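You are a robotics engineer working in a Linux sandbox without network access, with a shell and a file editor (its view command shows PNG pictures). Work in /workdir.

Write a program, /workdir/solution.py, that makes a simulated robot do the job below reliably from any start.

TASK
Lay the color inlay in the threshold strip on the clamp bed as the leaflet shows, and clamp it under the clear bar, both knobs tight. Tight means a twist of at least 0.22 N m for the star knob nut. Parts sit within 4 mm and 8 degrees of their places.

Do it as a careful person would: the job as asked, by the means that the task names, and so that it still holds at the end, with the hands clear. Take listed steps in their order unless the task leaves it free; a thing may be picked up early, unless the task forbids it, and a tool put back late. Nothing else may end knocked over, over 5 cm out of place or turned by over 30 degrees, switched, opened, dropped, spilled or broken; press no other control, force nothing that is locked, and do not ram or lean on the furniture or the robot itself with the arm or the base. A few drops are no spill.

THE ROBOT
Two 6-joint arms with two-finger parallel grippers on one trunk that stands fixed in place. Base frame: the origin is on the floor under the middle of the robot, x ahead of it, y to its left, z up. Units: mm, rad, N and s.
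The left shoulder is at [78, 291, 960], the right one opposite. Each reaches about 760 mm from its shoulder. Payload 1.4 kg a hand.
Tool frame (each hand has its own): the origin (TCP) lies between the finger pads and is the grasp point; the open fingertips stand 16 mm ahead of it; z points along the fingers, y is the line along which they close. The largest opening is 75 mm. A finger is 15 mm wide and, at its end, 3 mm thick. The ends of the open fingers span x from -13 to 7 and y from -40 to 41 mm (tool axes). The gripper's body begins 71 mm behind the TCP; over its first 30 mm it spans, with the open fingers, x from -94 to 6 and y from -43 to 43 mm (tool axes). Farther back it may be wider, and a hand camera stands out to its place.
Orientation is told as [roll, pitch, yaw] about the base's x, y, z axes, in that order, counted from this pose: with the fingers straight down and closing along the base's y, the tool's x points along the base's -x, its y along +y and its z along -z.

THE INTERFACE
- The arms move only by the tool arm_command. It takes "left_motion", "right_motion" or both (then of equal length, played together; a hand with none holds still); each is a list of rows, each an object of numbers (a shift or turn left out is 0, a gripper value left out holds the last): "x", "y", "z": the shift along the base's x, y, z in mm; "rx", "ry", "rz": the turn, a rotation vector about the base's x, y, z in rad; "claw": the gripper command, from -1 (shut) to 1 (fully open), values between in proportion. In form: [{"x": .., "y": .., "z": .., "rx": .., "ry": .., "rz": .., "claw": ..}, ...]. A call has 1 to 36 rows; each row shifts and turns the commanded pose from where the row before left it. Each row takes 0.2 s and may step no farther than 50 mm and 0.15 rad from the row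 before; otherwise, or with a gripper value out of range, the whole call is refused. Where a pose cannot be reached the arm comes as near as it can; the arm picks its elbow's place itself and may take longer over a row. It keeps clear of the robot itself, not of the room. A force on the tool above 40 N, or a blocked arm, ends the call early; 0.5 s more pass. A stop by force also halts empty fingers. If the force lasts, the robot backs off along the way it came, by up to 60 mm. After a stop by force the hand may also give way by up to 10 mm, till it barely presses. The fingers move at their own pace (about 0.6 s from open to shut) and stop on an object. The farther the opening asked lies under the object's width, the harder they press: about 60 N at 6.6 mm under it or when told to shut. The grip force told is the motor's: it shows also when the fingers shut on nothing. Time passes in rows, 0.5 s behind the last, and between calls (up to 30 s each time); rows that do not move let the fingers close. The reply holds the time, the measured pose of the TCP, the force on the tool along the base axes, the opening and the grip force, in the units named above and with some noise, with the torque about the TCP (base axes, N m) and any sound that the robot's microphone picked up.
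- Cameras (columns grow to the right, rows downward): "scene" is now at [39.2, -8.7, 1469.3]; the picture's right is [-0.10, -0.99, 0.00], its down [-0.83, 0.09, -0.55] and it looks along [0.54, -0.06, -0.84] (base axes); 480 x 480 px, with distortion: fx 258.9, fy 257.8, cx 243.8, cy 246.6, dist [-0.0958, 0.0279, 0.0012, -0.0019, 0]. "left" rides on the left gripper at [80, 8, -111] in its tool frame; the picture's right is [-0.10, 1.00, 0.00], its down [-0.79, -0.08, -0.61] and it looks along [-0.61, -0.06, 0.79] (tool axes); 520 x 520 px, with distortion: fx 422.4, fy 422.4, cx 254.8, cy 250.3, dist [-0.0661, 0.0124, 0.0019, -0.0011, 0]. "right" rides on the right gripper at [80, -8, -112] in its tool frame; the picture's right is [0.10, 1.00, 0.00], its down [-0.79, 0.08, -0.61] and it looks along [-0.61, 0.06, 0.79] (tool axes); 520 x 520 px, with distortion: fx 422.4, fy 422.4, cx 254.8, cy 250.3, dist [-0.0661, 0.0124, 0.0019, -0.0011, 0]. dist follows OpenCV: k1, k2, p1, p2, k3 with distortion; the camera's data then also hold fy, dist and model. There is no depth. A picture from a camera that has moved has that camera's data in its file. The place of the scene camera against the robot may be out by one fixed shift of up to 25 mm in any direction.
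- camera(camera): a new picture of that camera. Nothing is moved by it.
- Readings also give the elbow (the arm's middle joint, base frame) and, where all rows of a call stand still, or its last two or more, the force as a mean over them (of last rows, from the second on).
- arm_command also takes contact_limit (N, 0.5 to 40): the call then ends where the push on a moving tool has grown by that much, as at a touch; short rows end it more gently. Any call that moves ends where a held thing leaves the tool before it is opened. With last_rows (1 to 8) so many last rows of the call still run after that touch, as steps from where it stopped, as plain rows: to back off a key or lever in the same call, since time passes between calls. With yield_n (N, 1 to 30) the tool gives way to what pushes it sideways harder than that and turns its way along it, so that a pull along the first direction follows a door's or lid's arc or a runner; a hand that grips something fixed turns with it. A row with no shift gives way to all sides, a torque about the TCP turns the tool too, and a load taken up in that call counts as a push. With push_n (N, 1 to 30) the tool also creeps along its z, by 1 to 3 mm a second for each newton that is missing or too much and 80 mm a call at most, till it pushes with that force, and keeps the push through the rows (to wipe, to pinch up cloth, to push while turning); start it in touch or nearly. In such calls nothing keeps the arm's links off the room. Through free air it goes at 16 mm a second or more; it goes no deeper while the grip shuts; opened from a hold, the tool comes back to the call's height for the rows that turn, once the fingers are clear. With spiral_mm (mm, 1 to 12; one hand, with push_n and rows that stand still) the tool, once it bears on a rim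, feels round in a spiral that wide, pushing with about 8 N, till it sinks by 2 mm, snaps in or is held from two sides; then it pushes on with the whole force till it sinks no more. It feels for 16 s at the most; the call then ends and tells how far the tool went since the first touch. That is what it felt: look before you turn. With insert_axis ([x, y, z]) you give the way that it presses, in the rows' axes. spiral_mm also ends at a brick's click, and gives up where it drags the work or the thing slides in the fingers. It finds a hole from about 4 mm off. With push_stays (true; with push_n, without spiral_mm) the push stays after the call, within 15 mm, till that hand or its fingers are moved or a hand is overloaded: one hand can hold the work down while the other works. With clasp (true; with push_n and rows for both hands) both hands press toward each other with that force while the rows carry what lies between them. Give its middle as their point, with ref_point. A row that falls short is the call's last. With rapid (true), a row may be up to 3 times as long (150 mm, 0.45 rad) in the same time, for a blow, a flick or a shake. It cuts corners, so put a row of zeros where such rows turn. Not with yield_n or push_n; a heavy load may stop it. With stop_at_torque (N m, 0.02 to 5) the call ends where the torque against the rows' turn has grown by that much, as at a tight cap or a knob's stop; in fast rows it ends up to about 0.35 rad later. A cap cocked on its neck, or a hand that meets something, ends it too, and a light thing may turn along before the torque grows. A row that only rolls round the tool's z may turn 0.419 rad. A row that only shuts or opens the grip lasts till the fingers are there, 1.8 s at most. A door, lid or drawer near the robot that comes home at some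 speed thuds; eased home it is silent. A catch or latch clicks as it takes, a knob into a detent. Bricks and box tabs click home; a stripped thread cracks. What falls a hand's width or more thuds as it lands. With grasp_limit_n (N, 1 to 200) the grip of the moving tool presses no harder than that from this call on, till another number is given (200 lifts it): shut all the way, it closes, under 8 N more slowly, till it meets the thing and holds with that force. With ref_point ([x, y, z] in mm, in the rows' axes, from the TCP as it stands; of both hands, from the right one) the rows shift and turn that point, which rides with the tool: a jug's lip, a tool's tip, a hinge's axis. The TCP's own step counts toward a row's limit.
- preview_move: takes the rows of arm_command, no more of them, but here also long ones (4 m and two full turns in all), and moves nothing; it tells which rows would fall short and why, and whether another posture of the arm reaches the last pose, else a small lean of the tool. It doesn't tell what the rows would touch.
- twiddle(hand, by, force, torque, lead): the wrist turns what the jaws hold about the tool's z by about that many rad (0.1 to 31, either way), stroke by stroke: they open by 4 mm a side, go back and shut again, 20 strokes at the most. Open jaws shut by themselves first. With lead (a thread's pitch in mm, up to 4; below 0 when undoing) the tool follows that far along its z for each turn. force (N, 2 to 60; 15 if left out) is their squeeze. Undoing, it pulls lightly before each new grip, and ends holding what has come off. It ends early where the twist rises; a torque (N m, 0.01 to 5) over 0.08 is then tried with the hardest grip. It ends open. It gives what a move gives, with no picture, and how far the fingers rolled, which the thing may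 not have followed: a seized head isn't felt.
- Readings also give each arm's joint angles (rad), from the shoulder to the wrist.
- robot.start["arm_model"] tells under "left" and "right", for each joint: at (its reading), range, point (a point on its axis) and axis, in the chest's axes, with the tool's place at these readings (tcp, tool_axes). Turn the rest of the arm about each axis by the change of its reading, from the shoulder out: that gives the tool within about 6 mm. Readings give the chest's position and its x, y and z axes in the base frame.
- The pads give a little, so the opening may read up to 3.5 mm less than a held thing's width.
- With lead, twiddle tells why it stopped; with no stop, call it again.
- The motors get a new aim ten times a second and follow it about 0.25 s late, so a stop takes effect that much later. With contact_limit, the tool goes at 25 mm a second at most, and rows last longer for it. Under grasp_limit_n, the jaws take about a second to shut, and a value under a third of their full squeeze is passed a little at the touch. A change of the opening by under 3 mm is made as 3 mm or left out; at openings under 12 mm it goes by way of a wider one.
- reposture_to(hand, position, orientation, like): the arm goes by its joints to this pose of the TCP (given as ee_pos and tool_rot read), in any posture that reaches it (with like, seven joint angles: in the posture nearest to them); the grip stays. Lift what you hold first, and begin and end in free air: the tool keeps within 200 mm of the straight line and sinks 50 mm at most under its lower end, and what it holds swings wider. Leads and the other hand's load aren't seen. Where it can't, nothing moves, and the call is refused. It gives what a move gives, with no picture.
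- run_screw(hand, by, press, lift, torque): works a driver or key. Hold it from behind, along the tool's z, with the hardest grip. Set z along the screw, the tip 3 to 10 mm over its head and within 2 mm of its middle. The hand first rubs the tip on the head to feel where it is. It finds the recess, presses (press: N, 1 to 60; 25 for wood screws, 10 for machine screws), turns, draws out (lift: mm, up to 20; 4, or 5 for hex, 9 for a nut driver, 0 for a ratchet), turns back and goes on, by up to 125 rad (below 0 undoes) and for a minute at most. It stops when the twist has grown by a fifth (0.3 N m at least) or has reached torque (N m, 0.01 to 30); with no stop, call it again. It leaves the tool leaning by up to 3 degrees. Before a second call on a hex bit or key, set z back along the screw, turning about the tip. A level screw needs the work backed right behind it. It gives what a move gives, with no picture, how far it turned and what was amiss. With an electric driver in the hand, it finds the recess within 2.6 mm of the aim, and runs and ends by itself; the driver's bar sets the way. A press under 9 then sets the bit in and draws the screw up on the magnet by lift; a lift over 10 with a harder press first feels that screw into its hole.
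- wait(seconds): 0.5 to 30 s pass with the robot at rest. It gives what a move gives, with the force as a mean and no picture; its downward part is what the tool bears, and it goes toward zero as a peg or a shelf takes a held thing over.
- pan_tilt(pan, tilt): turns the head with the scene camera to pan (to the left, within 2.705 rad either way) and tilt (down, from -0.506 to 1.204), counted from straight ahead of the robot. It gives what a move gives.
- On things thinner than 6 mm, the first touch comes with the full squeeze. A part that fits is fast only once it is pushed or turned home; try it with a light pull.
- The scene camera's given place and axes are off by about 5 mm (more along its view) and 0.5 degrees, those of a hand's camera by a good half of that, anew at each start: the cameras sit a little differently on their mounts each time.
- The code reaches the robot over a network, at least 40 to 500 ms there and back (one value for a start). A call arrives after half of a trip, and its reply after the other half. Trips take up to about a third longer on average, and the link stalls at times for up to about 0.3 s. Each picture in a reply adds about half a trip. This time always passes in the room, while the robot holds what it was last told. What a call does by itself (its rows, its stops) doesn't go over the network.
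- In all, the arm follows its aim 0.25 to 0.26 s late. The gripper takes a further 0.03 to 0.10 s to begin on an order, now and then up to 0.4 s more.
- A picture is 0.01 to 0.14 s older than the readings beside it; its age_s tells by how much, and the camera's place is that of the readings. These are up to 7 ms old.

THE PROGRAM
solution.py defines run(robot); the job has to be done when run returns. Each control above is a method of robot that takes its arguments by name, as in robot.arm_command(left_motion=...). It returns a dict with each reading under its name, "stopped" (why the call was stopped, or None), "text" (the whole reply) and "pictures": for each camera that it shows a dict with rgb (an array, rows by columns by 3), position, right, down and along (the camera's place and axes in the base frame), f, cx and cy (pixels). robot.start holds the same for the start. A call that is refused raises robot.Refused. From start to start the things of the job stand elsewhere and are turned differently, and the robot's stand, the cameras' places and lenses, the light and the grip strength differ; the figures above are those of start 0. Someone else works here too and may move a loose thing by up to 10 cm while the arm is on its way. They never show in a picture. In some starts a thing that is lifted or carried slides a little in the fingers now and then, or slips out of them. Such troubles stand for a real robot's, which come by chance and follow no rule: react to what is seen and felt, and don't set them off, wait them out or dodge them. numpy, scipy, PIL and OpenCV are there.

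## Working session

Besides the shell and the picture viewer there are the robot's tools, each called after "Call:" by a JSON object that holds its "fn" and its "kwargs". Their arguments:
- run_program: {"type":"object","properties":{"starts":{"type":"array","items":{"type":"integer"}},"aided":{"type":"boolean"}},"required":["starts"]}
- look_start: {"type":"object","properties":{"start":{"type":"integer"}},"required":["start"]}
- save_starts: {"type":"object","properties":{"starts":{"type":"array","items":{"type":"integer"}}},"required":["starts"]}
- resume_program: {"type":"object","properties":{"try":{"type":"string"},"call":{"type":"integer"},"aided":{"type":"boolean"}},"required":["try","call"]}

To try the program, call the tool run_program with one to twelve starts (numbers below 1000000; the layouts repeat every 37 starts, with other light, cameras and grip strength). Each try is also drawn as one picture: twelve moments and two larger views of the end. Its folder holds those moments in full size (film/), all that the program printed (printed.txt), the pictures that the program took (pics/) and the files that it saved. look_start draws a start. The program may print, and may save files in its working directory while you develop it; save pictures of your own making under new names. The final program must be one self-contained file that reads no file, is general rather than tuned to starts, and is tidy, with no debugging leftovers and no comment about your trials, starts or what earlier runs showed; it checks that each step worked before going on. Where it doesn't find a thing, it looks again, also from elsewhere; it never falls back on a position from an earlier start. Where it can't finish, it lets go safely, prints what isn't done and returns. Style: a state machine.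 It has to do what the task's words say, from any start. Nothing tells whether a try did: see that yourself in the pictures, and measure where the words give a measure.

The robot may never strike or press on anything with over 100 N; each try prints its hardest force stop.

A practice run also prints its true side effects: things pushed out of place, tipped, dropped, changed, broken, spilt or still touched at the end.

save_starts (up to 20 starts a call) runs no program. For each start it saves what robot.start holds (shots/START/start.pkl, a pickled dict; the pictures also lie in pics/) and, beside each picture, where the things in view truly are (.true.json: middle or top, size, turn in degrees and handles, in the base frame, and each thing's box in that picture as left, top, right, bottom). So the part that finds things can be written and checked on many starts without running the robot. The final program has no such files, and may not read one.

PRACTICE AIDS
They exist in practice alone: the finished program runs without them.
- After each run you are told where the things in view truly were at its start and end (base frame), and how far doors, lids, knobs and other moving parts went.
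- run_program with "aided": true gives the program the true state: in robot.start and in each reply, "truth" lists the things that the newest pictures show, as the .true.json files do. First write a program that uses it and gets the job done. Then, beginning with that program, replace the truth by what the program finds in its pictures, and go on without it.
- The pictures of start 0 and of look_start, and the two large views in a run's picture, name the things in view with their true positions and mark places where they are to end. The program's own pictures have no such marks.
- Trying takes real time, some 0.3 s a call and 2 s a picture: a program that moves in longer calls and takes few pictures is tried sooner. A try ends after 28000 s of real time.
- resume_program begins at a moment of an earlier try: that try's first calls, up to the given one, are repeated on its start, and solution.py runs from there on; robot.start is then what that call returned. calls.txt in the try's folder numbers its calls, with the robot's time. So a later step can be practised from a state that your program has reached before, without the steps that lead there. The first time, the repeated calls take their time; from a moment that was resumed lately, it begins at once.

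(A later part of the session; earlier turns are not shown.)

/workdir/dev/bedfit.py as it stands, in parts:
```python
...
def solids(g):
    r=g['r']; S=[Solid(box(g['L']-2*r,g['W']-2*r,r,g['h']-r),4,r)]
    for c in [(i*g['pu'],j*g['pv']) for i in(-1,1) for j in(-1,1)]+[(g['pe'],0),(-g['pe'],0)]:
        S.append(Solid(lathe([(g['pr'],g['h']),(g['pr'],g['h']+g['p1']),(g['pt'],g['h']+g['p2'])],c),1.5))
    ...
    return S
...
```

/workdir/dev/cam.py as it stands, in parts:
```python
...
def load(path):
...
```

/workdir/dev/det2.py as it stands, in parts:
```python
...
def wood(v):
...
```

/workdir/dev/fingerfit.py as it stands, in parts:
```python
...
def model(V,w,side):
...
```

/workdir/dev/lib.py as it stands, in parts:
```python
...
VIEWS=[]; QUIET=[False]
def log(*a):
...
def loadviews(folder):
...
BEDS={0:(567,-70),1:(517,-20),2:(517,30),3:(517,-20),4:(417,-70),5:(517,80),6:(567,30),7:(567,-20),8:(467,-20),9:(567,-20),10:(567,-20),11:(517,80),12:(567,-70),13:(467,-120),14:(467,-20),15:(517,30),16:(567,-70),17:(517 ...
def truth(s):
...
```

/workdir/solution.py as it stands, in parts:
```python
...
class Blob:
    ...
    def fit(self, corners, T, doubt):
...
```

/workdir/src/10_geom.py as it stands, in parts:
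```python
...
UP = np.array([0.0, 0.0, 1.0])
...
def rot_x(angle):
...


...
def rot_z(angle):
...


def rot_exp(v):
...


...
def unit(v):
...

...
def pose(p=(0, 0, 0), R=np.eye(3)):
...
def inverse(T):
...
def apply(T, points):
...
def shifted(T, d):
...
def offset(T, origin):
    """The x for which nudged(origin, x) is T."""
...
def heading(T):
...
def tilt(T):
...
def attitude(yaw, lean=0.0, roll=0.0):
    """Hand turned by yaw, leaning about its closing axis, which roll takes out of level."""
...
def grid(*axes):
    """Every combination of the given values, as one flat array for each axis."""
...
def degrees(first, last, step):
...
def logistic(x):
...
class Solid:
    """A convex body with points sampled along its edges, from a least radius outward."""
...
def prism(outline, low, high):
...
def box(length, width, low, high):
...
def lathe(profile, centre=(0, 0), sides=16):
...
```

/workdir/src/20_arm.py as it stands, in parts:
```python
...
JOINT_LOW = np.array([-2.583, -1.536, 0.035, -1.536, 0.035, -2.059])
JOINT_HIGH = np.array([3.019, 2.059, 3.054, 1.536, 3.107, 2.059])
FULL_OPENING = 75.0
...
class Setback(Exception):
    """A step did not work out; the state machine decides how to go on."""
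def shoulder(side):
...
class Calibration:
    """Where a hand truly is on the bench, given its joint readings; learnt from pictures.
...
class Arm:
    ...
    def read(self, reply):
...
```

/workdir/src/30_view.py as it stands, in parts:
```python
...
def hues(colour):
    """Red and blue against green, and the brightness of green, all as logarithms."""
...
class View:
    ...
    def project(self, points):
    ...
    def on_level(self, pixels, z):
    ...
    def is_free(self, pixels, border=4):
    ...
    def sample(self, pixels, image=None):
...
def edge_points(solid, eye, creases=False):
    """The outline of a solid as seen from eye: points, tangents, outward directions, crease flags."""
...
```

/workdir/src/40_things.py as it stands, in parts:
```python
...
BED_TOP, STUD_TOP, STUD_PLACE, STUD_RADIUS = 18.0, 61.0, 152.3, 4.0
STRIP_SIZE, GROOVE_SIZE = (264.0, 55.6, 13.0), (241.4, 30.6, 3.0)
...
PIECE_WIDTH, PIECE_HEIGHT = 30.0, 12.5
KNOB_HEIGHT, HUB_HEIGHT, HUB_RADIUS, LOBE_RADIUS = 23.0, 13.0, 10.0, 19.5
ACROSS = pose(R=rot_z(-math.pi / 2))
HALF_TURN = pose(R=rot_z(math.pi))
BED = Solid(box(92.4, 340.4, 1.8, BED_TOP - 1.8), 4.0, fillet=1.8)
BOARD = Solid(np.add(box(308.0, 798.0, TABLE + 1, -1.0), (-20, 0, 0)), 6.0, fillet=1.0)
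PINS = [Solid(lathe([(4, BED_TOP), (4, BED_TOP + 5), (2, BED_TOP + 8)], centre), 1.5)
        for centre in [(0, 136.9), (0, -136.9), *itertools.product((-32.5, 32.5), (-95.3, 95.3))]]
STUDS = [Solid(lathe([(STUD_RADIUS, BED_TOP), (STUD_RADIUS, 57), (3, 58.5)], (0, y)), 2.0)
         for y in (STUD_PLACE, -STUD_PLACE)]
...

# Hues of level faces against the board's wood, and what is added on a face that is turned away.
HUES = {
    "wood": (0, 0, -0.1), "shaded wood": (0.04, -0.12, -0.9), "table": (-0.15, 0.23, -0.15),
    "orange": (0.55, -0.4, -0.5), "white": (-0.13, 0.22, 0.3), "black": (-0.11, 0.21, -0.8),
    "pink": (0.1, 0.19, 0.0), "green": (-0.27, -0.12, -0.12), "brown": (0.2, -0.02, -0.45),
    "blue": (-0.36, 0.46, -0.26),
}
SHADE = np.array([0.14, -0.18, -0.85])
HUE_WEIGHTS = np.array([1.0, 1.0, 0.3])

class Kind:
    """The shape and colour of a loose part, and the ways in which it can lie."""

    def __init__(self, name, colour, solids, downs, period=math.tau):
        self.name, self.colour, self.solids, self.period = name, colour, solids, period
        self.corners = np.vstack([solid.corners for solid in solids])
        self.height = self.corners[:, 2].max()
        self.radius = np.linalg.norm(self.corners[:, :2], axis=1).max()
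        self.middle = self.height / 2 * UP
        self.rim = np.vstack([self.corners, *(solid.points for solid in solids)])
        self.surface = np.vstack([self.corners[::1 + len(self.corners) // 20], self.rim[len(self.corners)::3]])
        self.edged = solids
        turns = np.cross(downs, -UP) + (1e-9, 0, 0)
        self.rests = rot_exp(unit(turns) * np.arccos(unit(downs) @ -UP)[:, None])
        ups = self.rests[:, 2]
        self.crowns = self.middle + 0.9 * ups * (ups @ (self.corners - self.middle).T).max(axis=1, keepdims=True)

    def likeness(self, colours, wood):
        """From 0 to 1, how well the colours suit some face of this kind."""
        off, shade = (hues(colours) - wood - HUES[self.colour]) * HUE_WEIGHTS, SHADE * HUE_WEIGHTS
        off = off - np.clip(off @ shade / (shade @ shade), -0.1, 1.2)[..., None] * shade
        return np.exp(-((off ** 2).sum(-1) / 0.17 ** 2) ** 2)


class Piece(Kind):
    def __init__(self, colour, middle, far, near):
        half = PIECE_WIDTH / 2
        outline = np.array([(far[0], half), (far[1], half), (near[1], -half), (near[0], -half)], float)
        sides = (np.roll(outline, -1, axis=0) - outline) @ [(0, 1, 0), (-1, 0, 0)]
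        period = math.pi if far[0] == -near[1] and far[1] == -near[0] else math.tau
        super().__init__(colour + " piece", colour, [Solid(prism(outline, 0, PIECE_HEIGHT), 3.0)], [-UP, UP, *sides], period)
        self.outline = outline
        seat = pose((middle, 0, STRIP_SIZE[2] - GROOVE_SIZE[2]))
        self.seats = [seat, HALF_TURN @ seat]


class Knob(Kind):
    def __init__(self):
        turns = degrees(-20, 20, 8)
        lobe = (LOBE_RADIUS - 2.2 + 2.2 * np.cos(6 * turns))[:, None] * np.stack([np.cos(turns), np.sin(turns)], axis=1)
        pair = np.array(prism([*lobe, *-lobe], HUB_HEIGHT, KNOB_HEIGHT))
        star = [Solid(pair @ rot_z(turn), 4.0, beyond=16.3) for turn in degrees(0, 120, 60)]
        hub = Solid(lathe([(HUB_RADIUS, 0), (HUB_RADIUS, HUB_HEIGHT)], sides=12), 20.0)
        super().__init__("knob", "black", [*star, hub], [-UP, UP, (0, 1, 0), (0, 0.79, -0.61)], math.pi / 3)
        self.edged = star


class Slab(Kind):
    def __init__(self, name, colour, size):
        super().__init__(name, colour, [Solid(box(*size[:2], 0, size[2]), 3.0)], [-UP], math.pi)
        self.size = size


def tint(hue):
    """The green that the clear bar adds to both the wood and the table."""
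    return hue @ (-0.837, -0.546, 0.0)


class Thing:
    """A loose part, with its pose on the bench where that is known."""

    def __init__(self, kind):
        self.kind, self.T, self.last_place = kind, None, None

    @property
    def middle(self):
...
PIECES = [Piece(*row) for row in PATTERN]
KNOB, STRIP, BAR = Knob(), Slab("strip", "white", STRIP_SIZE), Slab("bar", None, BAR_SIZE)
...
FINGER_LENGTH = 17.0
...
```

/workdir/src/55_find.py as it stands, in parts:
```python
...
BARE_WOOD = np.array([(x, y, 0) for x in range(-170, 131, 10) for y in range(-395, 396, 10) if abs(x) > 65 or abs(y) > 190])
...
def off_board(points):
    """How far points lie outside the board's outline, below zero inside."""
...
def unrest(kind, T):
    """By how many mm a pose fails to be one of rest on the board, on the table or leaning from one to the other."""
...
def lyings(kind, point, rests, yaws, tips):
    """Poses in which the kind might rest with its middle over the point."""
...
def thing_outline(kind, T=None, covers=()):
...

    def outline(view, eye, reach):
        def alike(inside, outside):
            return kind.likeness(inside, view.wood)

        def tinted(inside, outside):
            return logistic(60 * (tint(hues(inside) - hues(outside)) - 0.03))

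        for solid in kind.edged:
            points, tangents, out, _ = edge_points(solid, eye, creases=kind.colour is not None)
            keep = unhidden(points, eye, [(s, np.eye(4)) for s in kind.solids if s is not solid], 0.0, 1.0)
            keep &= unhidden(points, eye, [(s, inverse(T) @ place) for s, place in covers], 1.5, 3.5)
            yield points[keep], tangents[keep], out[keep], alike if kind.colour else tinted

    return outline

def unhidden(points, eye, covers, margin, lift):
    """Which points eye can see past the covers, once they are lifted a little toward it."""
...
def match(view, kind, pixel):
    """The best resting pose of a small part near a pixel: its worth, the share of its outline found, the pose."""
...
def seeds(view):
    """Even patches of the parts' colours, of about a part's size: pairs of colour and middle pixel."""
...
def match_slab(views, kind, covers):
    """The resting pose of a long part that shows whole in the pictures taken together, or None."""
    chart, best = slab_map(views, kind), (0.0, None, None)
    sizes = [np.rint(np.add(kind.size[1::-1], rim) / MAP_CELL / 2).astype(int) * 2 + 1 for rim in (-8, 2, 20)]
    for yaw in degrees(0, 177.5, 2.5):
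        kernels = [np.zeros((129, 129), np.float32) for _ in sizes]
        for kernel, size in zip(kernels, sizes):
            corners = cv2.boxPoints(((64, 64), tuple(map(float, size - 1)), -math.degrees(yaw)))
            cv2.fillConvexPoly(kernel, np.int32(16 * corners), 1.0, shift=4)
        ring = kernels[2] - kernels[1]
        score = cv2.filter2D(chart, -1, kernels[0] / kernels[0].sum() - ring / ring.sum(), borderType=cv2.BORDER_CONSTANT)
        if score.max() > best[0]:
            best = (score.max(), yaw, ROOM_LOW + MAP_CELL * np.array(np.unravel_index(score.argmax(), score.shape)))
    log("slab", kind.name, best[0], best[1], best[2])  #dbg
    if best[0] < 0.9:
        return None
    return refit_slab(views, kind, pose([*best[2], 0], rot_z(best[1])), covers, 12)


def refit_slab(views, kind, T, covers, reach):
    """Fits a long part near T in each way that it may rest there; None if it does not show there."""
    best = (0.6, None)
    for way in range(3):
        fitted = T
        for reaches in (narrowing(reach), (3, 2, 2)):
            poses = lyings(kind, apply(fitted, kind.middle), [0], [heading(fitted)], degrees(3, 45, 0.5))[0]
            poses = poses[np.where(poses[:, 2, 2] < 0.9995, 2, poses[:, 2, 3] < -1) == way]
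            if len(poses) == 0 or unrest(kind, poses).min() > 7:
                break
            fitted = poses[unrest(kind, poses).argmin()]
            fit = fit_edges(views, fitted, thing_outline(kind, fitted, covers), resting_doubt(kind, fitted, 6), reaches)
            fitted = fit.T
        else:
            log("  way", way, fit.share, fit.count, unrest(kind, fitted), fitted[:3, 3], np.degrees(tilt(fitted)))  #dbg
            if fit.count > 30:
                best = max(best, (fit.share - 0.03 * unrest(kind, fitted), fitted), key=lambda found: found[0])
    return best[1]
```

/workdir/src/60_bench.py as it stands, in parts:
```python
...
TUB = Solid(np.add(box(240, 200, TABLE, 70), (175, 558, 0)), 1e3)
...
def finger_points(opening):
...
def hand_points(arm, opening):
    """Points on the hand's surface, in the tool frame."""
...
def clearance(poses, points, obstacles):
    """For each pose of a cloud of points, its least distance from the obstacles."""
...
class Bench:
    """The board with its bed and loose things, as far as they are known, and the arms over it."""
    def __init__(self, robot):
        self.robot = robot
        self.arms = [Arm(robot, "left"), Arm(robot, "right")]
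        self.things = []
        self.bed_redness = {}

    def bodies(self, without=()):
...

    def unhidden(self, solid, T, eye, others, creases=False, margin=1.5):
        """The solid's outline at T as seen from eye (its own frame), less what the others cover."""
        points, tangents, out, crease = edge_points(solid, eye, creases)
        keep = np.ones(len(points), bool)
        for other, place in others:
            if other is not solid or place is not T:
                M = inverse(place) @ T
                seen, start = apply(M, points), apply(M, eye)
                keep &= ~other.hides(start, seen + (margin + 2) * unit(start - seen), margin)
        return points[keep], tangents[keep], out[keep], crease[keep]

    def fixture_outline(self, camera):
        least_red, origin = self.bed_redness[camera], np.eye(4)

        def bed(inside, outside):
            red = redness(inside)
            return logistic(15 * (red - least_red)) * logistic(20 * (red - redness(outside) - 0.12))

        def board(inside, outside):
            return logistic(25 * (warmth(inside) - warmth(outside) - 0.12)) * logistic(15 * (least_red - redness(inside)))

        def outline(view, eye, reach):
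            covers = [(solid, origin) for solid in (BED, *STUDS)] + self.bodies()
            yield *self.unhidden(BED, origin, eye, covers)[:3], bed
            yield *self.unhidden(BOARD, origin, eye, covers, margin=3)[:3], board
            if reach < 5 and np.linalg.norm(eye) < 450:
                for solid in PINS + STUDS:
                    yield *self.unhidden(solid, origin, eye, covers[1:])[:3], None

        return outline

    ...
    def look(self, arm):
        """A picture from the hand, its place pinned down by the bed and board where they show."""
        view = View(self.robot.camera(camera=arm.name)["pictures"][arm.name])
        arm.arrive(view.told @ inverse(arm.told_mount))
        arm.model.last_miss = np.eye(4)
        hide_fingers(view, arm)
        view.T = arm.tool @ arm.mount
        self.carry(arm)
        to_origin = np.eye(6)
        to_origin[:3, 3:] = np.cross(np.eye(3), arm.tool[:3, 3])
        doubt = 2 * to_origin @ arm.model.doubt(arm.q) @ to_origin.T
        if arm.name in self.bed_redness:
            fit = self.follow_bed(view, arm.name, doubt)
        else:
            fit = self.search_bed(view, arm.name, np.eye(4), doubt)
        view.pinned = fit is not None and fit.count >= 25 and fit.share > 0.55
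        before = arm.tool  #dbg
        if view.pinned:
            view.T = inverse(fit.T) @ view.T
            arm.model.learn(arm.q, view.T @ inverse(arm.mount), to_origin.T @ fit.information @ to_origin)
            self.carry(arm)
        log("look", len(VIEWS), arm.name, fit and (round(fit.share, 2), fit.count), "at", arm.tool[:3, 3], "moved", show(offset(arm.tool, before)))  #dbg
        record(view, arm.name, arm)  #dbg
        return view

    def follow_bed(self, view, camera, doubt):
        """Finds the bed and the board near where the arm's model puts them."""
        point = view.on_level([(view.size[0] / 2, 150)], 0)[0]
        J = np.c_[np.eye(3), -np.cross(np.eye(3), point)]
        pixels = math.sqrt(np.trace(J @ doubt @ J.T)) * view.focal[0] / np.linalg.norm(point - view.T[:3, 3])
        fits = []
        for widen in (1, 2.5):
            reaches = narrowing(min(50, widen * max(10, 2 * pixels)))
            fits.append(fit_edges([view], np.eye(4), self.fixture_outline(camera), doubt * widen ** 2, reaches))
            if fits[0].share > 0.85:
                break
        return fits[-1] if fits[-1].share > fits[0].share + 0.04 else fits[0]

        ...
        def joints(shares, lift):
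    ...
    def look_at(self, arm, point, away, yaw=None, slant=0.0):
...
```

```bash
cd /workdir && python3 - <<'E'
p='src/40_things.py'; s=open(p).read()
s=s.replace('''# Hues of level faces against the board's wood, and what is added on a face that is turned away.''','''# Hues of level faces against the board's wood, and what is added on a side, over wood or table.''')
s=s.replace("SHADE = np.array([0.14, -0.18, -0.85])","SHADES = np.array([(0.15, -0.2, -0.85), (0.02, -0.03, -0.85)])")
a=s.index("        off, shade = ("); b=s.index("class Piece")
s=s[:a]+'''        off, misfits = (hues(colours) - wood - HUES[self.colour]) * HUE_WEIGHTS, []
        for shade in SHADES * HUE_WEIGHTS:
            depth = np.clip(off @ shade / (shade @ shade), -0.2, 1.3)
            misfits.append(((off - depth[..., None] * shade) ** 2).sum(-1))
        return np.exp(-(np.minimum(*misfits) / 0.17 ** 2) ** 2)


'''+s[b:]
# jaws
s=s.replace('''class Kind:
    """The shape and colour of a loose part, and the ways in which it can lie."""

    def __init__(self, name, colour, solids, downs, period=math.tau):
        self.name, self.colour, self.solids, self.period = name, colour, solids, period
''','''Jaw = collections.namedtuple("Jaw", "axis centre half_height shifts skews fit_to_lay")


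class Kind:
    """The shape and colour of a loose part, the ways in which it can lie and the ways to grip it."""

    def __init__(self, name, colour, solids, downs, period, jaws, force):
        self.name, self.colour, self.solids, self.period = name, colour, solids, period
        self.jaws, self.force = jaws, force
''')
a=s.index("class Piece"); b=s.index("def tint")
s=s[:a]+'''class Piece(Kind):
    def __init__(self, colour, middle, far, near):
        half, level = PIECE_WIDTH / 2, PIECE_HEIGHT / 2
        outline = np.array([(far[0], half), (far[1], half), (near[1], -half), (near[0], -half)], float)
        sides = unit((np.roll(outline, -1, axis=0) - outline) @ [(0, 1, 0), (-1, 0, 0)])
        period = math.pi if far[0] == -near[1] else math.tau
        centre = np.r_[max(far[0], near[0]) + min(far[1], near[1]), 0, 2 * level] / 2
        jaws = [Jaw(sides[0], centre, level, (-2.5, 0, 2.5), (0, 12, -12, 22, -22), True),
                Jaw(unit(sides[1] - sides[3]), centre * (0.5, 1, 1), level, (0,), (0, 12, -12), False),
                Jaw(UP, centre, 12, (0,), (0, 15, -15, 30, -30), False)]
        solid = Solid(prism(outline, 0, PIECE_HEIGHT), 3.0)
        super().__init__(colour + " piece", colour, [solid], [-UP, UP, *sides], period, jaws, 14)
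        seat = pose((middle, 0, STRIP_SIZE[2] - GROOVE_SIZE[2]))
        self.seats = [seat, HALF_TURN @ seat]


class Knob(Kind):
    def __init__(self):
        turns = degrees(-20, 20, 8)
        lobe = (LOBE_RADIUS - 2.2 + 2.2 * np.cos(6 * turns))[:, None] * np.stack([np.cos(turns), np.sin(turns)], axis=1)
        pair = np.array(prism([*lobe, *-lobe], HUB_HEIGHT, KNOB_HEIGHT))
        star = [Solid(pair @ rot_z(turn), 4.0, beyond=16.3) for turn in degrees(0, 120, 60)]
        hub = Solid(lathe([(HUB_RADIUS, 0), (HUB_RADIUS, HUB_HEIGHT)], sides=12), 20.0)
        centre = (HUB_HEIGHT + KNOB_HEIGHT) / 2 * UP
        jaws = [Jaw(rot_z(turn)[:, 0], centre, 5, (0,), (0, 12, -12), True) for turn in degrees(30, 150, 60)]
        downs = [-UP, UP, (0, 1, 0), (0, 0.88, -0.47)]
        super().__init__("knob", "black", [*star, hub], downs, math.pi / 3, jaws, 20)
        self.edged = star


class Slab(Kind):
    def __init__(self, name, colour, size):
        shifts = np.arange(-size[0] / 2 + 12, size[0] / 2, (size[0] - 24) / 12)
        jaws = [Jaw(np.eye(3)[1], size[2] / 2 * UP, size[2] / 2, shifts, (0, 8, -8), True)]
        super().__init__(name, colour, [Solid(box(*size[:2], 0, size[2]), 3.0)], [-UP], math.pi, jaws, 45)
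        self.size = size


'''+s[b:]
s=s.replace('''        self.kind, self.T, self.last_place = kind, None, None
''','''        self.kind, self.T, self.last_place, self.laid = kind, None, None, False

    def forget(self):
        if self.T is not None:
            self.last_place = self.middle
        self.T, self.laid = None, False
''')
open(p,'w').write(s)

p='src/55_find.py'; s=open(p).read()
s=s.replace("rot_z(best[1])), covers, 12)","rot_z(best[1])), covers, 12, 0.4)")
s=s.replace("def refit_slab(views, kind, T, covers, reach):","def refit_slab(views, kind, T, covers, reach, least_share):").replace("best = (0.6, None)","best = (least_share, None)")
s=s.replace('''            log("  way", way, fit.share, fit.count, unrest(kind, fitted), fitted[:3, 3], np.degrees(tilt(fitted)))  #dbg
''','''            log("  way", way, fit.share, fit.count, float(unrest(kind, fitted)), fitted[:3, 3], np.degrees(tilt(fitted)))  #dbg
''')
open(p,'w').write(s)

p='src/60_bench.py'; s=open(p).read()
a=s.index("    def unhidden(self"); b=s.index("    def fixture_outline")
s=s[:a]+s[b:]
s=s.replace('''        def outline(view, eye, reach):
            covers = [(solid, origin) for solid in (BED, *STUDS)] + self.bodies()
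            yield *self.unhidden(BED, origin, eye, covers)[:3], bed
            yield *self.unhidden(BOARD, origin, eye, covers, margin=3)[:3], board
            if reach < 5 and np.linalg.norm(eye) < 450:
                for solid in PINS + STUDS:
                    yield *self.unhidden(solid, origin, eye, covers[1:])[:3], None

        return outline
''','''        def outline(view, eye, reach):
            parts = [(BED, bed, 1.5), (BOARD, board, 3.0)]
            if reach < 5 and np.linalg.norm(eye) < 450:
                parts += [(solid, None, 1.5) for solid in PINS + STUDS]
            covers = [(solid, origin) for solid in (BED, *STUDS)] + self.bodies()
            for solid, likeness, margin in parts:
                points, tangents, out, _ = edge_points(solid, eye)
                keep = view.is_free(view.project(points), -30)
                others = [cover for cover in covers if cover[0] is not solid and (likeness or cover[0] is not BED)]
                keep[keep] = unhidden(points[keep], eye, others, margin, margin + 2)
                yield points[keep], tangents[keep], out[keep], likeness

        return outline
''')
s=s.replace("keep = view.is_free(view.project(points), -30)","keep = view.is_free(view.project(points))")
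s=s.replace('''        self.things = []
        self.bed_redness = {}
''','''        self.things = [Thing(kind) for kind in (STRIP, *PIECES, *PIECES, BAR, KNOB, KNOB)]
        self.bed_redness, self.wood = {}, {}

    def all_of(self, kind):
        return [thing for thing in self.things if thing.kind is kind]
''')
s=s.replace('''        log("look", len(VIEWS)''','''        self.weigh_light(view, arm.name)
        log("look", len(VIEWS)''')
s=s.replace('''    def follow_bed(self''','''    def weigh_light(self, view, camera):
        """Takes the board's wood as the picture's measure of colour, or else that of the last picture."""
        pixels = view.project(BARE_WOOD)
        pixels = pixels[view.is_free(pixels)]
        if len(pixels) > 25:
            shades = hues(view.sample(pixels[None])[0])
            self.wood[camera] = np.median(shades[shades[:, 0] - shades[:, 1] >= np.percentile(shades[:, 0] - shades[:, 1], 15)], axis=0)
        view.wood = self.wood.get(camera)

    def follow_bed(self''')
s=s.replace('''        if len(pixels) > 25:
            shades = hues(view.sample(pixels[None])[0])
            self.wood[camera] = np.median(shades[shades[:, 0] - shades[:, 1] >= np.percentile(shades[:, 0] - shades[:, 1], 15)], axis=0)
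''','''        if len(pixels) > 25:
            self.wood[camera] = np.median(hues(view.sample(pixels[None])[0]), axis=0)
''')
s=s.replace('''        pixels = view.project(BARE_WOOD)
        pixels = pixels[view.is_free(pixels)]
''','''        pixels = view.project(BARE_WOOD[self.in_sight(view, BARE_WOOD)])
''')
s=s.replace('''    def weigh_light(self''','''    def covers(self, without=()):
        return [(solid, np.eye(4)) for solid in (BED, *STUDS)] + self.bodies(without)

    def in_sight(self, view, points, without=()):
        seen = view.is_free(view.project(points))
        seen[seen] = unhidden(points[seen], view.T[:3, 3], self.covers(without), 2.0, 0.0)
        return seen

    def weigh_light(self''')
s=s.replace("            covers = [(solid, origin) for solid in (BED, *STUDS)] + self.bodies()\n","            covers = self.covers()\n").replace("least_red, origin = self.bed_redness[camera], np.eye(4)","least_red = self.bed_redness[camera]")
s+='''
    def notice(self, view, wanted=None):
        """Brings the small loose parts up to date with a picture; the wanted one is measured anew."""
        if view.wood is None:
            return
        spots = [(colour, pixel, view.on_level([pixel], 6)[0]) for colour, pixel in seeds(view)]
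        loose = [thing for thing in self.things if thing.kind.radius < 50 and not thing.laid
                 and thing not in (arm.held for arm in self.arms)]
        for thing in loose:
            if thing.T is not None and self.shows_whole(view, thing.kind, thing.T, [thing]):
                near = [np.linalg.norm(point - thing.middle) < 30 for colour, _, point in spots if colour == thing.kind.colour]
                if thing is wanted or not any(near):
                    thing.forget()
        for colour, pixel, point in spots:
            missing = [thing for thing in loose if thing.T is None and thing.kind.colour == colour]
            if not missing or not self.in_sight(view, point[None])[0]:
                continue
            kinds = [kind for kind in (KNOB, *PIECES) if kind.colour == colour]
            worth, share, T, kind = max(((*match(view, kind, pixel), kind) for kind in kinds), key=lambda m: m[0])
            missing = [thing for thing in missing if thing.kind is kind]
            if missing and worth > 5 and share > 0.62 and self.shows_whole(view, kind, T):
                thing = min(missing, key=lambda t: 150 if t.last_place is None else np.linalg.norm(t.last_place - point))
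                thing.T = T
                log("  found", kind.name, worth, share, thing.middle, np.degrees(heading(T)), np.degrees(tilt(T)))  #dbg

    def shows_whole(self, view, kind, T, without=()):
        near = np.linalg.norm(T[:3, 3] - view.T[:3, 3]) < 500
        return near and self.in_sight(view, apply(T, kind.surface), without).mean() > 0.9

    def search(self, things, near=None, views=()):
        """Looks over the bench, outward from near and from ever other sides, till the things are found."""
        views = list(views)
        xs, ys = grid(np.arange(-200, 221, 30), np.arange(-480, 481, 30))
        cells = np.c_[xs, ys, 0 * xs + 3.0]
        cells = cells[clearance(pose(cells), np.zeros((1, 3)), [(BED, np.eye(4)), (TUB, np.eye(4))]) > 12]
        surround = np.array([(0, 0, 0), (22, 0, 0), (-22, 0, 0), (0, 22, 0), (0, -22, 0)])
        order = np.hypot(*((cells - (near if near is not None else (-20, 0, 0)))[:, :2] * (1, 0.6)).T)
        for away, slant, turn in ((400, 0.15, 0.0), (300, 0.45, 0.9), (260, 0.2, -0.9)):
            unseen, counted = np.ones(len(cells), bool), len(views) if turn else 0
            while True:
                for view in views[counted:]:
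                    free = view.is_free(view.project(cells[:, None] + surround)).all(axis=1)
                    unseen &= ~(free & (np.linalg.norm(cells - view.T[:3, 3], axis=1) < 1.2 * away))
                if len(views) > counted:
                    for thing in things:
                        if thing.T is None and thing.kind.radius > 50:
                            thing.T = match_slab([v for v in views[-8:] if v.wood is not None], thing.kind, self.covers())
                counted = len(views)
                if all(thing.T is not None for thing in things):
                    return
                if not unseen.any():
                    break
                first = np.argmin(order + 1e4 * ~unseen)
                group = unseen & (np.linalg.norm(cells - cells[first], axis=1) < 0.3 * away)
                unseen[first] = False
                point = cells[group].mean(axis=0)
                arm = self.nearest_arm(point)
                view = self.look_at(arm, point, away, turn * arm.side, slant)
                if view is not None:
                    self.notice(view)
                    views.append(view)
        raise Setback(" and ".join(f"a {thing.kind.name}" for thing in things if thing.T is None) + " cannot be found")

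    def nearest_arm(self, point):
        return min(self.arms, key=lambda arm: np.linalg.norm(apply(arm.model.base, shoulder(arm.side)) - point))
'''
open(p,'w').write(s)
E
cat > src/70_plan.py <<'E'


# ----------------------------------------------------------------- planning grips

LEANS = degrees(-48, 48, 6)
FINGER_PROFILE = np.array([(x, 0, z) for z in np.arange(FINGER_LENGTH, -20, -1.0)
                           for x in np.arange(6, np.interp(z, (-36, 12.4, 17), (-51, -7.5, -6.5)) - 0.1, -0.5)])
STAGE = [np.array((x, y, 0.0)) for x in (-122, -145, -98) for y in range(-180, 181, 45)]

Grips = collections.namedtuple("Grips", "T opening cost flush")
Plan = collections.namedtuple("Plan", "cost arm T opening flush")


def finger_end(lean):
    """The middle of what a leaning finger covers with its last 7 mm, at the height of its lowest point."""
    points = FINGER_PROFILE @ attitude(0, lean).T
    lowest = points[:, 2].min()
    covered = points[points[:, 2] < lowest + 7, 0]
    return (covered.min() + covered.max()) / 2, 0, lowest


FINGER_ENDS = np.array([finger_end(lean) for lean in LEANS])


def posture_cost(arm, poses):
    """Least for postures that keep the elbow bent and the wrist off its stops; infinite out of reach."""
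    q, reachable = arm.model.joints(poses)
    near_stop = np.maximum(0.25 - np.minimum(q - JOINT_LOW, JOINT_HIGH - q), 0).sum(axis=-1)
    cost = 3 * np.maximum(1.05 - q[..., 2], 0) + 2 * np.maximum(q[..., 2] - 2.4, 0) + 3 * near_stop
    return np.where(reachable, cost + 2 * (1 + poses[..., 2, 2]), np.inf)


def grips(thing):
    """Hand poses that close on the thing where it lies, flush with its sides or somewhat askew."""
    kind, found = thing.kind, []
    cloud = apply(thing.T, kind.rim)
    for jaw in kind.jaws:
        x, y, z = thing.T[:3, :3] @ jaw.axis
        flip, lean, skew, slant, shift, depth = grid((1, -1), range(len(LEANS)), np.radians(jaw.skews),
                                                     np.radians((0, 10, -10, 20, -20)), jaw.shifts, (-1, 1.5, 3.5))
        roll = flip * np.arcsin(np.clip(z, -1, 1)) + slant
        bite = jaw.half_height + depth - 17 * abs(np.sin(slant))
        keep = (abs(roll) < 0.85) & (bite > 3) & ((skew == 0) & (slant == 0) | (shift == 0) | (kind.radius > 50))
        flip, lean, skew, slant, shift, depth, roll, bite = (a[keep] for a in (flip, lean, skew, slant, shift, depth, roll, bite))
        level = pose(apply(thing.T, jaw.centre + np.outer(shift, (1, 0, 0))), rot_z(np.arctan2(-flip * x, flip * y) + skew) @ rot_x(roll))
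        T = level @ pose(-FINGER_ENDS[lean] - np.outer(depth, UP), attitude(0, LEANS[lean]))
        local = apply(inverse(level), cloud[::2])
        width = 2 * np.where(abs(local[..., 0]) < 18, abs(local[..., 1]), 0).max(axis=1)
        cost = 3 * abs(skew) + 4 * abs(slant) + 0.25 * abs(np.minimum(bite, 9.5) - 7.75) + abs(shift) / 50 + (not jaw.fit_to_lay)
        found.append((T, np.minimum(width + 12, FULL_OPENING), cost, (abs(skew) < 0.15) & (slant == 0) & jaw.fit_to_lay))
    return Grips(*(np.concatenate(column) for column in zip(*found)))


def hand_room(arm, poses, openings, obstacles):
    """The least distance of the hand from the obstacles, for each pose and its opening."""
    room, openings = np.zeros(len(poses)), np.broadcast_to(np.ceil(np.divide(openings, 3)) * 3, len(poses))
    for opening in np.unique(openings):
        room[openings == opening] = clearance(poses[openings == opening], hand_points(arm, opening), obstacles)
    return room


def room_cost(room, least=0.8):
    return np.where(room > least, 0.5 * np.maximum(2.5 - room, 0), np.inf)


def cheapest(cost, count):
    order = np.argsort(cost)[:count]
    return order[np.isfinite(cost[order])]


class Planner:
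    """Chooses hands and grips that bring a thing to its goal, by way of the board's front if need be."""

    def __init__(self, bench, thing, goal):
        self.bench, self.thing, self.kind, self.goal = bench, thing, thing.kind, goal
        self.goals = goal @ pose(R=rot_z(np.arange(0, math.tau - 0.1, self.kind.period)))
        self.failed, self.onward = [], None

    def laying(self, arm, in_hand):
        """For each pose of the thing in the hand: the cost of laying it down at the goal, and which goal that is."""
        poses = self.goals[:, None] @ inverse(in_hand)
        cost = posture_cost(arm, poses)
        width = 2 * abs(apply(in_hand[0], self.kind.rim)[:, 1]).max() if self.kind is KNOB else 2 * self.kind.corners[:, 1].max()
        neighbours = [thing for thing in self.bench.things if thing.laid and thing.kind in PIECES and self.kind in PIECES]
        can = np.isfinite(cost)
        if can.any():
            obstacles = self.bench.obstacles([self.thing, *neighbours])
            cost[can] += room_cost(hand_room(arm, poses[can], min(width, 40 if self.kind is KNOB else 99) + 6, obstacles))
        if neighbours and can.any():
            bodies = [(thing.kind.solids[0], thing.T) for thing in neighbours]
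            cost[can] += 0.8 * np.clip(0.5 - clearance(poses[can], finger_points(PIECE_WIDTH - 4), bodies), 0, 2.5)
            cost[can] += room_cost(hand_room(arm, poses[can], PIECE_WIDTH + 6, bodies))
        return cost.min(axis=0), self.goals[cost.argmin(axis=0)]

    def stage_places(self):
        """Free places at the board's front, and the cost of going on from each at each heading."""
        yaws = degrees(0, 345, 15)
        poses = pose(np.array(STAGE)[:, None], rot_z(yaws))
        room = clearance(poses, self.kind.surface + 2 * UP, self.bench.bodies([self.thing]) + [(BED, np.eye(4))])
        cost = np.where(room > 14, np.maximum(45 - room, 0) / 15, np.inf)
        cost[off_board(apply(poses, self.kind.corners)).max(axis=-1) > -3] = np.inf
        if self.onward is None:
            upright = Thing(self.kind)
            upright.T = np.eye(4)
            options, self.onward = grips(upright), np.full(cost.shape, 8.0)
            use = options.flush & (options.T[:, 2, 2] < -0.8) & (options.cost < 1.2)
            for arm in self.bench.arms:
                laying = self.laying(arm, inverse(options.T[use]))[0] + options.cost[use]
                for k in cheapest(laying, 24):
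                    self.onward = np.minimum(self.onward, laying[k] + posture_cost(arm, poses @ options.T[use][k]))
        return cost + self.onward

    def staging(self, arm, in_hand):
        """For each pose of the thing in the hand: the cost of putting it down at the front, and the hand's pose for that."""
        places = self.stage_places()
        attitudes = attitude(*grid(degrees(-180, 165, 15), degrees(-42, 42, 14), degrees(-45, 45, 15)))
        best_cost, best_pose = np.full(len(in_hand), np.inf), np.zeros_like(in_hand)
        R = attitudes[:, None] @ in_hand[:, :3, :3]
        tip = np.arccos(np.clip(R[..., 2, 2], -1, 1))
        righting = rot_exp(unit(np.cross(R[..., 2], UP)) * np.where(tip < 0.2, tip, 0)[..., None])
        R, hand = righting @ R, righting @ attitudes[:, None]
        tip = np.where(tip < 0.2, 0, tip)
        turn = np.rint(np.degrees(np.arctan2(R[..., 1, 0] - R[..., 0, 1], R[..., 0, 0] + R[..., 1, 1])) / 15).astype(int) % 24
        under = (R[..., 2, :] @ self.kind.corners.T).min(axis=-1)
        grip = (R @ (inverse(in_hand)[:, :3, 3:] - self.kind.middle[:, None] * (1, ))) [..., 0]
        fall = np.maximum(1.5 - (grip[..., 2] + R[..., 2, :] @ self.kind.middle - under + (hand[..., 2, :] @ finger_points(40).T).min(axis=-1)), 0)
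        grip[..., 2] += R[..., 2, :] @ self.kind.middle - under + fall
        own = 4 * tip + 6 * logistic(10 * (tip - 0.85)) + 0.3 * fall
        for place in cheapest(places.min(axis=1), 6):
            reach = posture_cost(arm, pose(STAGE[place] + 15 * UP, attitudes))
            cost = own + reach[:, None] + places[place][turn]
            for _ in range(3):
                k, n = cost.argmin(axis=0), np.arange(len(in_hand))
                poses = pose(STAGE[place] + grip[k, n], hand[k, n])
                total = cost[k, n] - np.where(np.isfinite(cost[k, n]), reach[k], 0) + posture_cost(arm, poses)
                total += room_cost(hand_room(arm, poses, 45, self.bench.obstacles([self.thing])), 0.2)
                better = total < best_cost
                best_cost[better], best_pose[better] = total[better], poses[better]
                cost[k, n] = np.inf
        return best_cost, best_pose

    def pick(self):
        """The best grip on the thing where it lies, or None."""
        options, plans, candidates = grips(self.thing), [], []
        obstacles = self.bench.obstacles([self.thing])
        for arm in self.bench.arms:
            cost = options.cost + posture_cost(arm, options.T)
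            for failed in self.failed:
                cost += 2.0 * (np.linalg.norm(offset(options.T, failed) * (0.03, 0.03, 0.03, 1, 1, 1), axis=1) < 0.4)
            some = cheapest(cost, 700)
            if len(some):
                cost[some] += room_cost(hand_room(arm, options.T[some], options.opening[some], obstacles))
                some = some[cheapest(cost[some], 700)]
                candidates.append((arm, some, cost))
                direct = some[options.flush[some]][:250]
                if len(direct):
                    total = cost[direct] + self.laying(arm, inverse(options.T[direct]) @ self.thing.T)[0]
                    plans.append((total.min(), arm, direct[total.argmin()], True))
        if min([plan[0] for plan in plans], default=np.inf) > 4:
            for arm, some, cost in candidates:
                some = some[:: 1 + len(some) // 90]
                if len(some):
                    total = 2.5 + cost[some] + self.staging(arm, inverse(options.T[some]) @ self.thing.T)[0]
                    plans.append((total.min(), arm, some[total.argmin()], False))
        cost, arm, k, direct = min(plans, key=lambda plan: plan[0], default=(np.inf, None, None, False))
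        return Plan(cost, arm, options.T[k], options.opening[k], direct) if np.isfinite(cost) else None
E
cat > dev/fake.py <<'E'
exec(open('/workdir/dev/lib.py').read())
QUIET[0]=True
_v=loadviews('/workdir/runs/009_start0'); MOUNTS={x.name:x.d['mount'] for x in _v[1:]}
KN={'star':KNOB,'grooved':STRIP,'clear':BAR,**{p.colour:p for p in PIECES}}
def fake_bench(s):
    class R: start=pickle.load(open(f'/workdir/shots/{s}/start.pkl','rb'))
    b=Bench(R)
    for a in b.arms: a.mount=MOUNTS[a.name]; a.model=Calibration(a.side,inverse(pose([*BEDS[s],752])))
    for t in truth(s):
        n=t['name'].split()[0]
        if n not in KN: continue
        k=KN[n]; th=[x for x in b.all_of(k) if x.T is None][0]
        yaw=np.radians(t['yaw']+(180 if n in('brown','green','black') else 0))
        if t['tilt']<60: T,_=lyings(k,t['p']*[1,1,0],[0],[yaw],degrees(3,46,1))
        else: T,_=lyings(k,t['p']*[1,1,0],range(1,len(k.rests)),yaw+degrees(-30,30,3),[])
        sc=np.array([abs(np.degrees(tilt(x))-t['tilt'])+abs(apply(x,k.middle)[2]-t['p'][2]) for x in T])
        th.T=T[sc.argmin()]
    return b
def desc(T):
    y=T[:3,1]; yaw=np.arctan2(-y[0],y[1]); roll=np.arcsin(y[2]); z=(rot_z(yaw)@rot_x(roll)).T@T[:3,2]
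    return 'y%d l%d r%d'%tuple(np.rint(np.degrees([yaw,np.arctan2(-z[0],-z[2]),roll])))
E
cat > dev/plan1.py <<'E'
exec(open('/workdir/dev/fake.py').read())
for s in eval(sys.argv[1]):
    b=fake_bench(s); out=[]; t0=time.time()
    SG=shifted(ACROSS,BED_TOP*UP)
    jobs=[(STRIP,SG)]+[(k,SG@k.seats[i]) for k in PIECES for i in (0,1)]+[(KNOB,pose((0,y,58))) for y in (STUD_PLACE,-STUD_PLACE)]
    for k,goal in jobs:
        c=[t for t in b.all_of(k) if not t.laid and t.T is not None]
        if not c: continue
        th=min(c,key=lambda t:np.linalg.norm(t.middle-goal[:3,3])); P=Planner(b,th,goal); o=k.name[:3]+':'
        for step in range(4):
            p=P.pick()
            if p is None: o+=' NONE'; break
            o+=f' {p.arm.name[0].upper()}[{desc(p.T)} c{p.cost:.1f}]'
            if p.flush: break
            H=inverse(p.T)@th.T; c,T=P.staging(p.arm,H[None]); T=T[0]@H
            tl=np.degrees(tilt(T))
            if tl>1: o+=f' tilt{tl:.0f}'
            L,_=lyings(k,apply(T,k.middle),[0] if tl<55 else range(1,len(k.rests)),degrees(0,357,3),[]); th.T=L[np.argmax((L[:,:3,:3]*T[:3,:3]).sum((1,2)))]
        th.T,th.laid=goal,True
        if step or p is None or p.cost>3: out.append(o)
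    print(s,BEDS[s],round(time.time()-t0),'s',' ; '.join(out))
E
python3 dev/plan1.py "(0,6,17)"
```

```text
0 (567, -70) 10 s pin: L[y1 l-24 r0 c4.0] R[y-75 l18 r0 c1.1] ; gre: L[y10 l-48 r0 c3.2] ; bro: R[y14 l-36 r0 c5.4] R[y-75 l30 r0 c2.2] ; blu: L[y37 l-18 r0 c4.5] R[y135 l30 r0 c1.9]
6 (567, 30) 7 s bla: L[y-87 l24 r-11 c7.2] tilt24 L[y57 l12 r0 c1.3] ; pin: L[y31 l-30 r0 c5.1] R[y-75 l30 r0 c1.9] ; gre: R[y27 l-36 r0 c6.5] R[y150 l30 r0 c2.2] ; bro: R[y-15 l24 r0 c3.1] ; blu: R[y-18 l-48 r0 c3.6]
17 (517, 30) 15 s bro: R[y-13 l-18 r0 c3.5] L[y-150 l12 r0 c0.8] ; bro: R[y-45 l-36 r17 c3.4] ; blu: R[y13 l-30 r0 c5.0] L[y66 l12 r0 c0.9] ; kno: R[y-22 l-42 r0 c16.9] tilt96 L[y-90 l-48 r0 c16.6] tilt90 L[y15 l-42 r0 c16.9] tilt96 L[y18 l24 r-30 c2.3]
```

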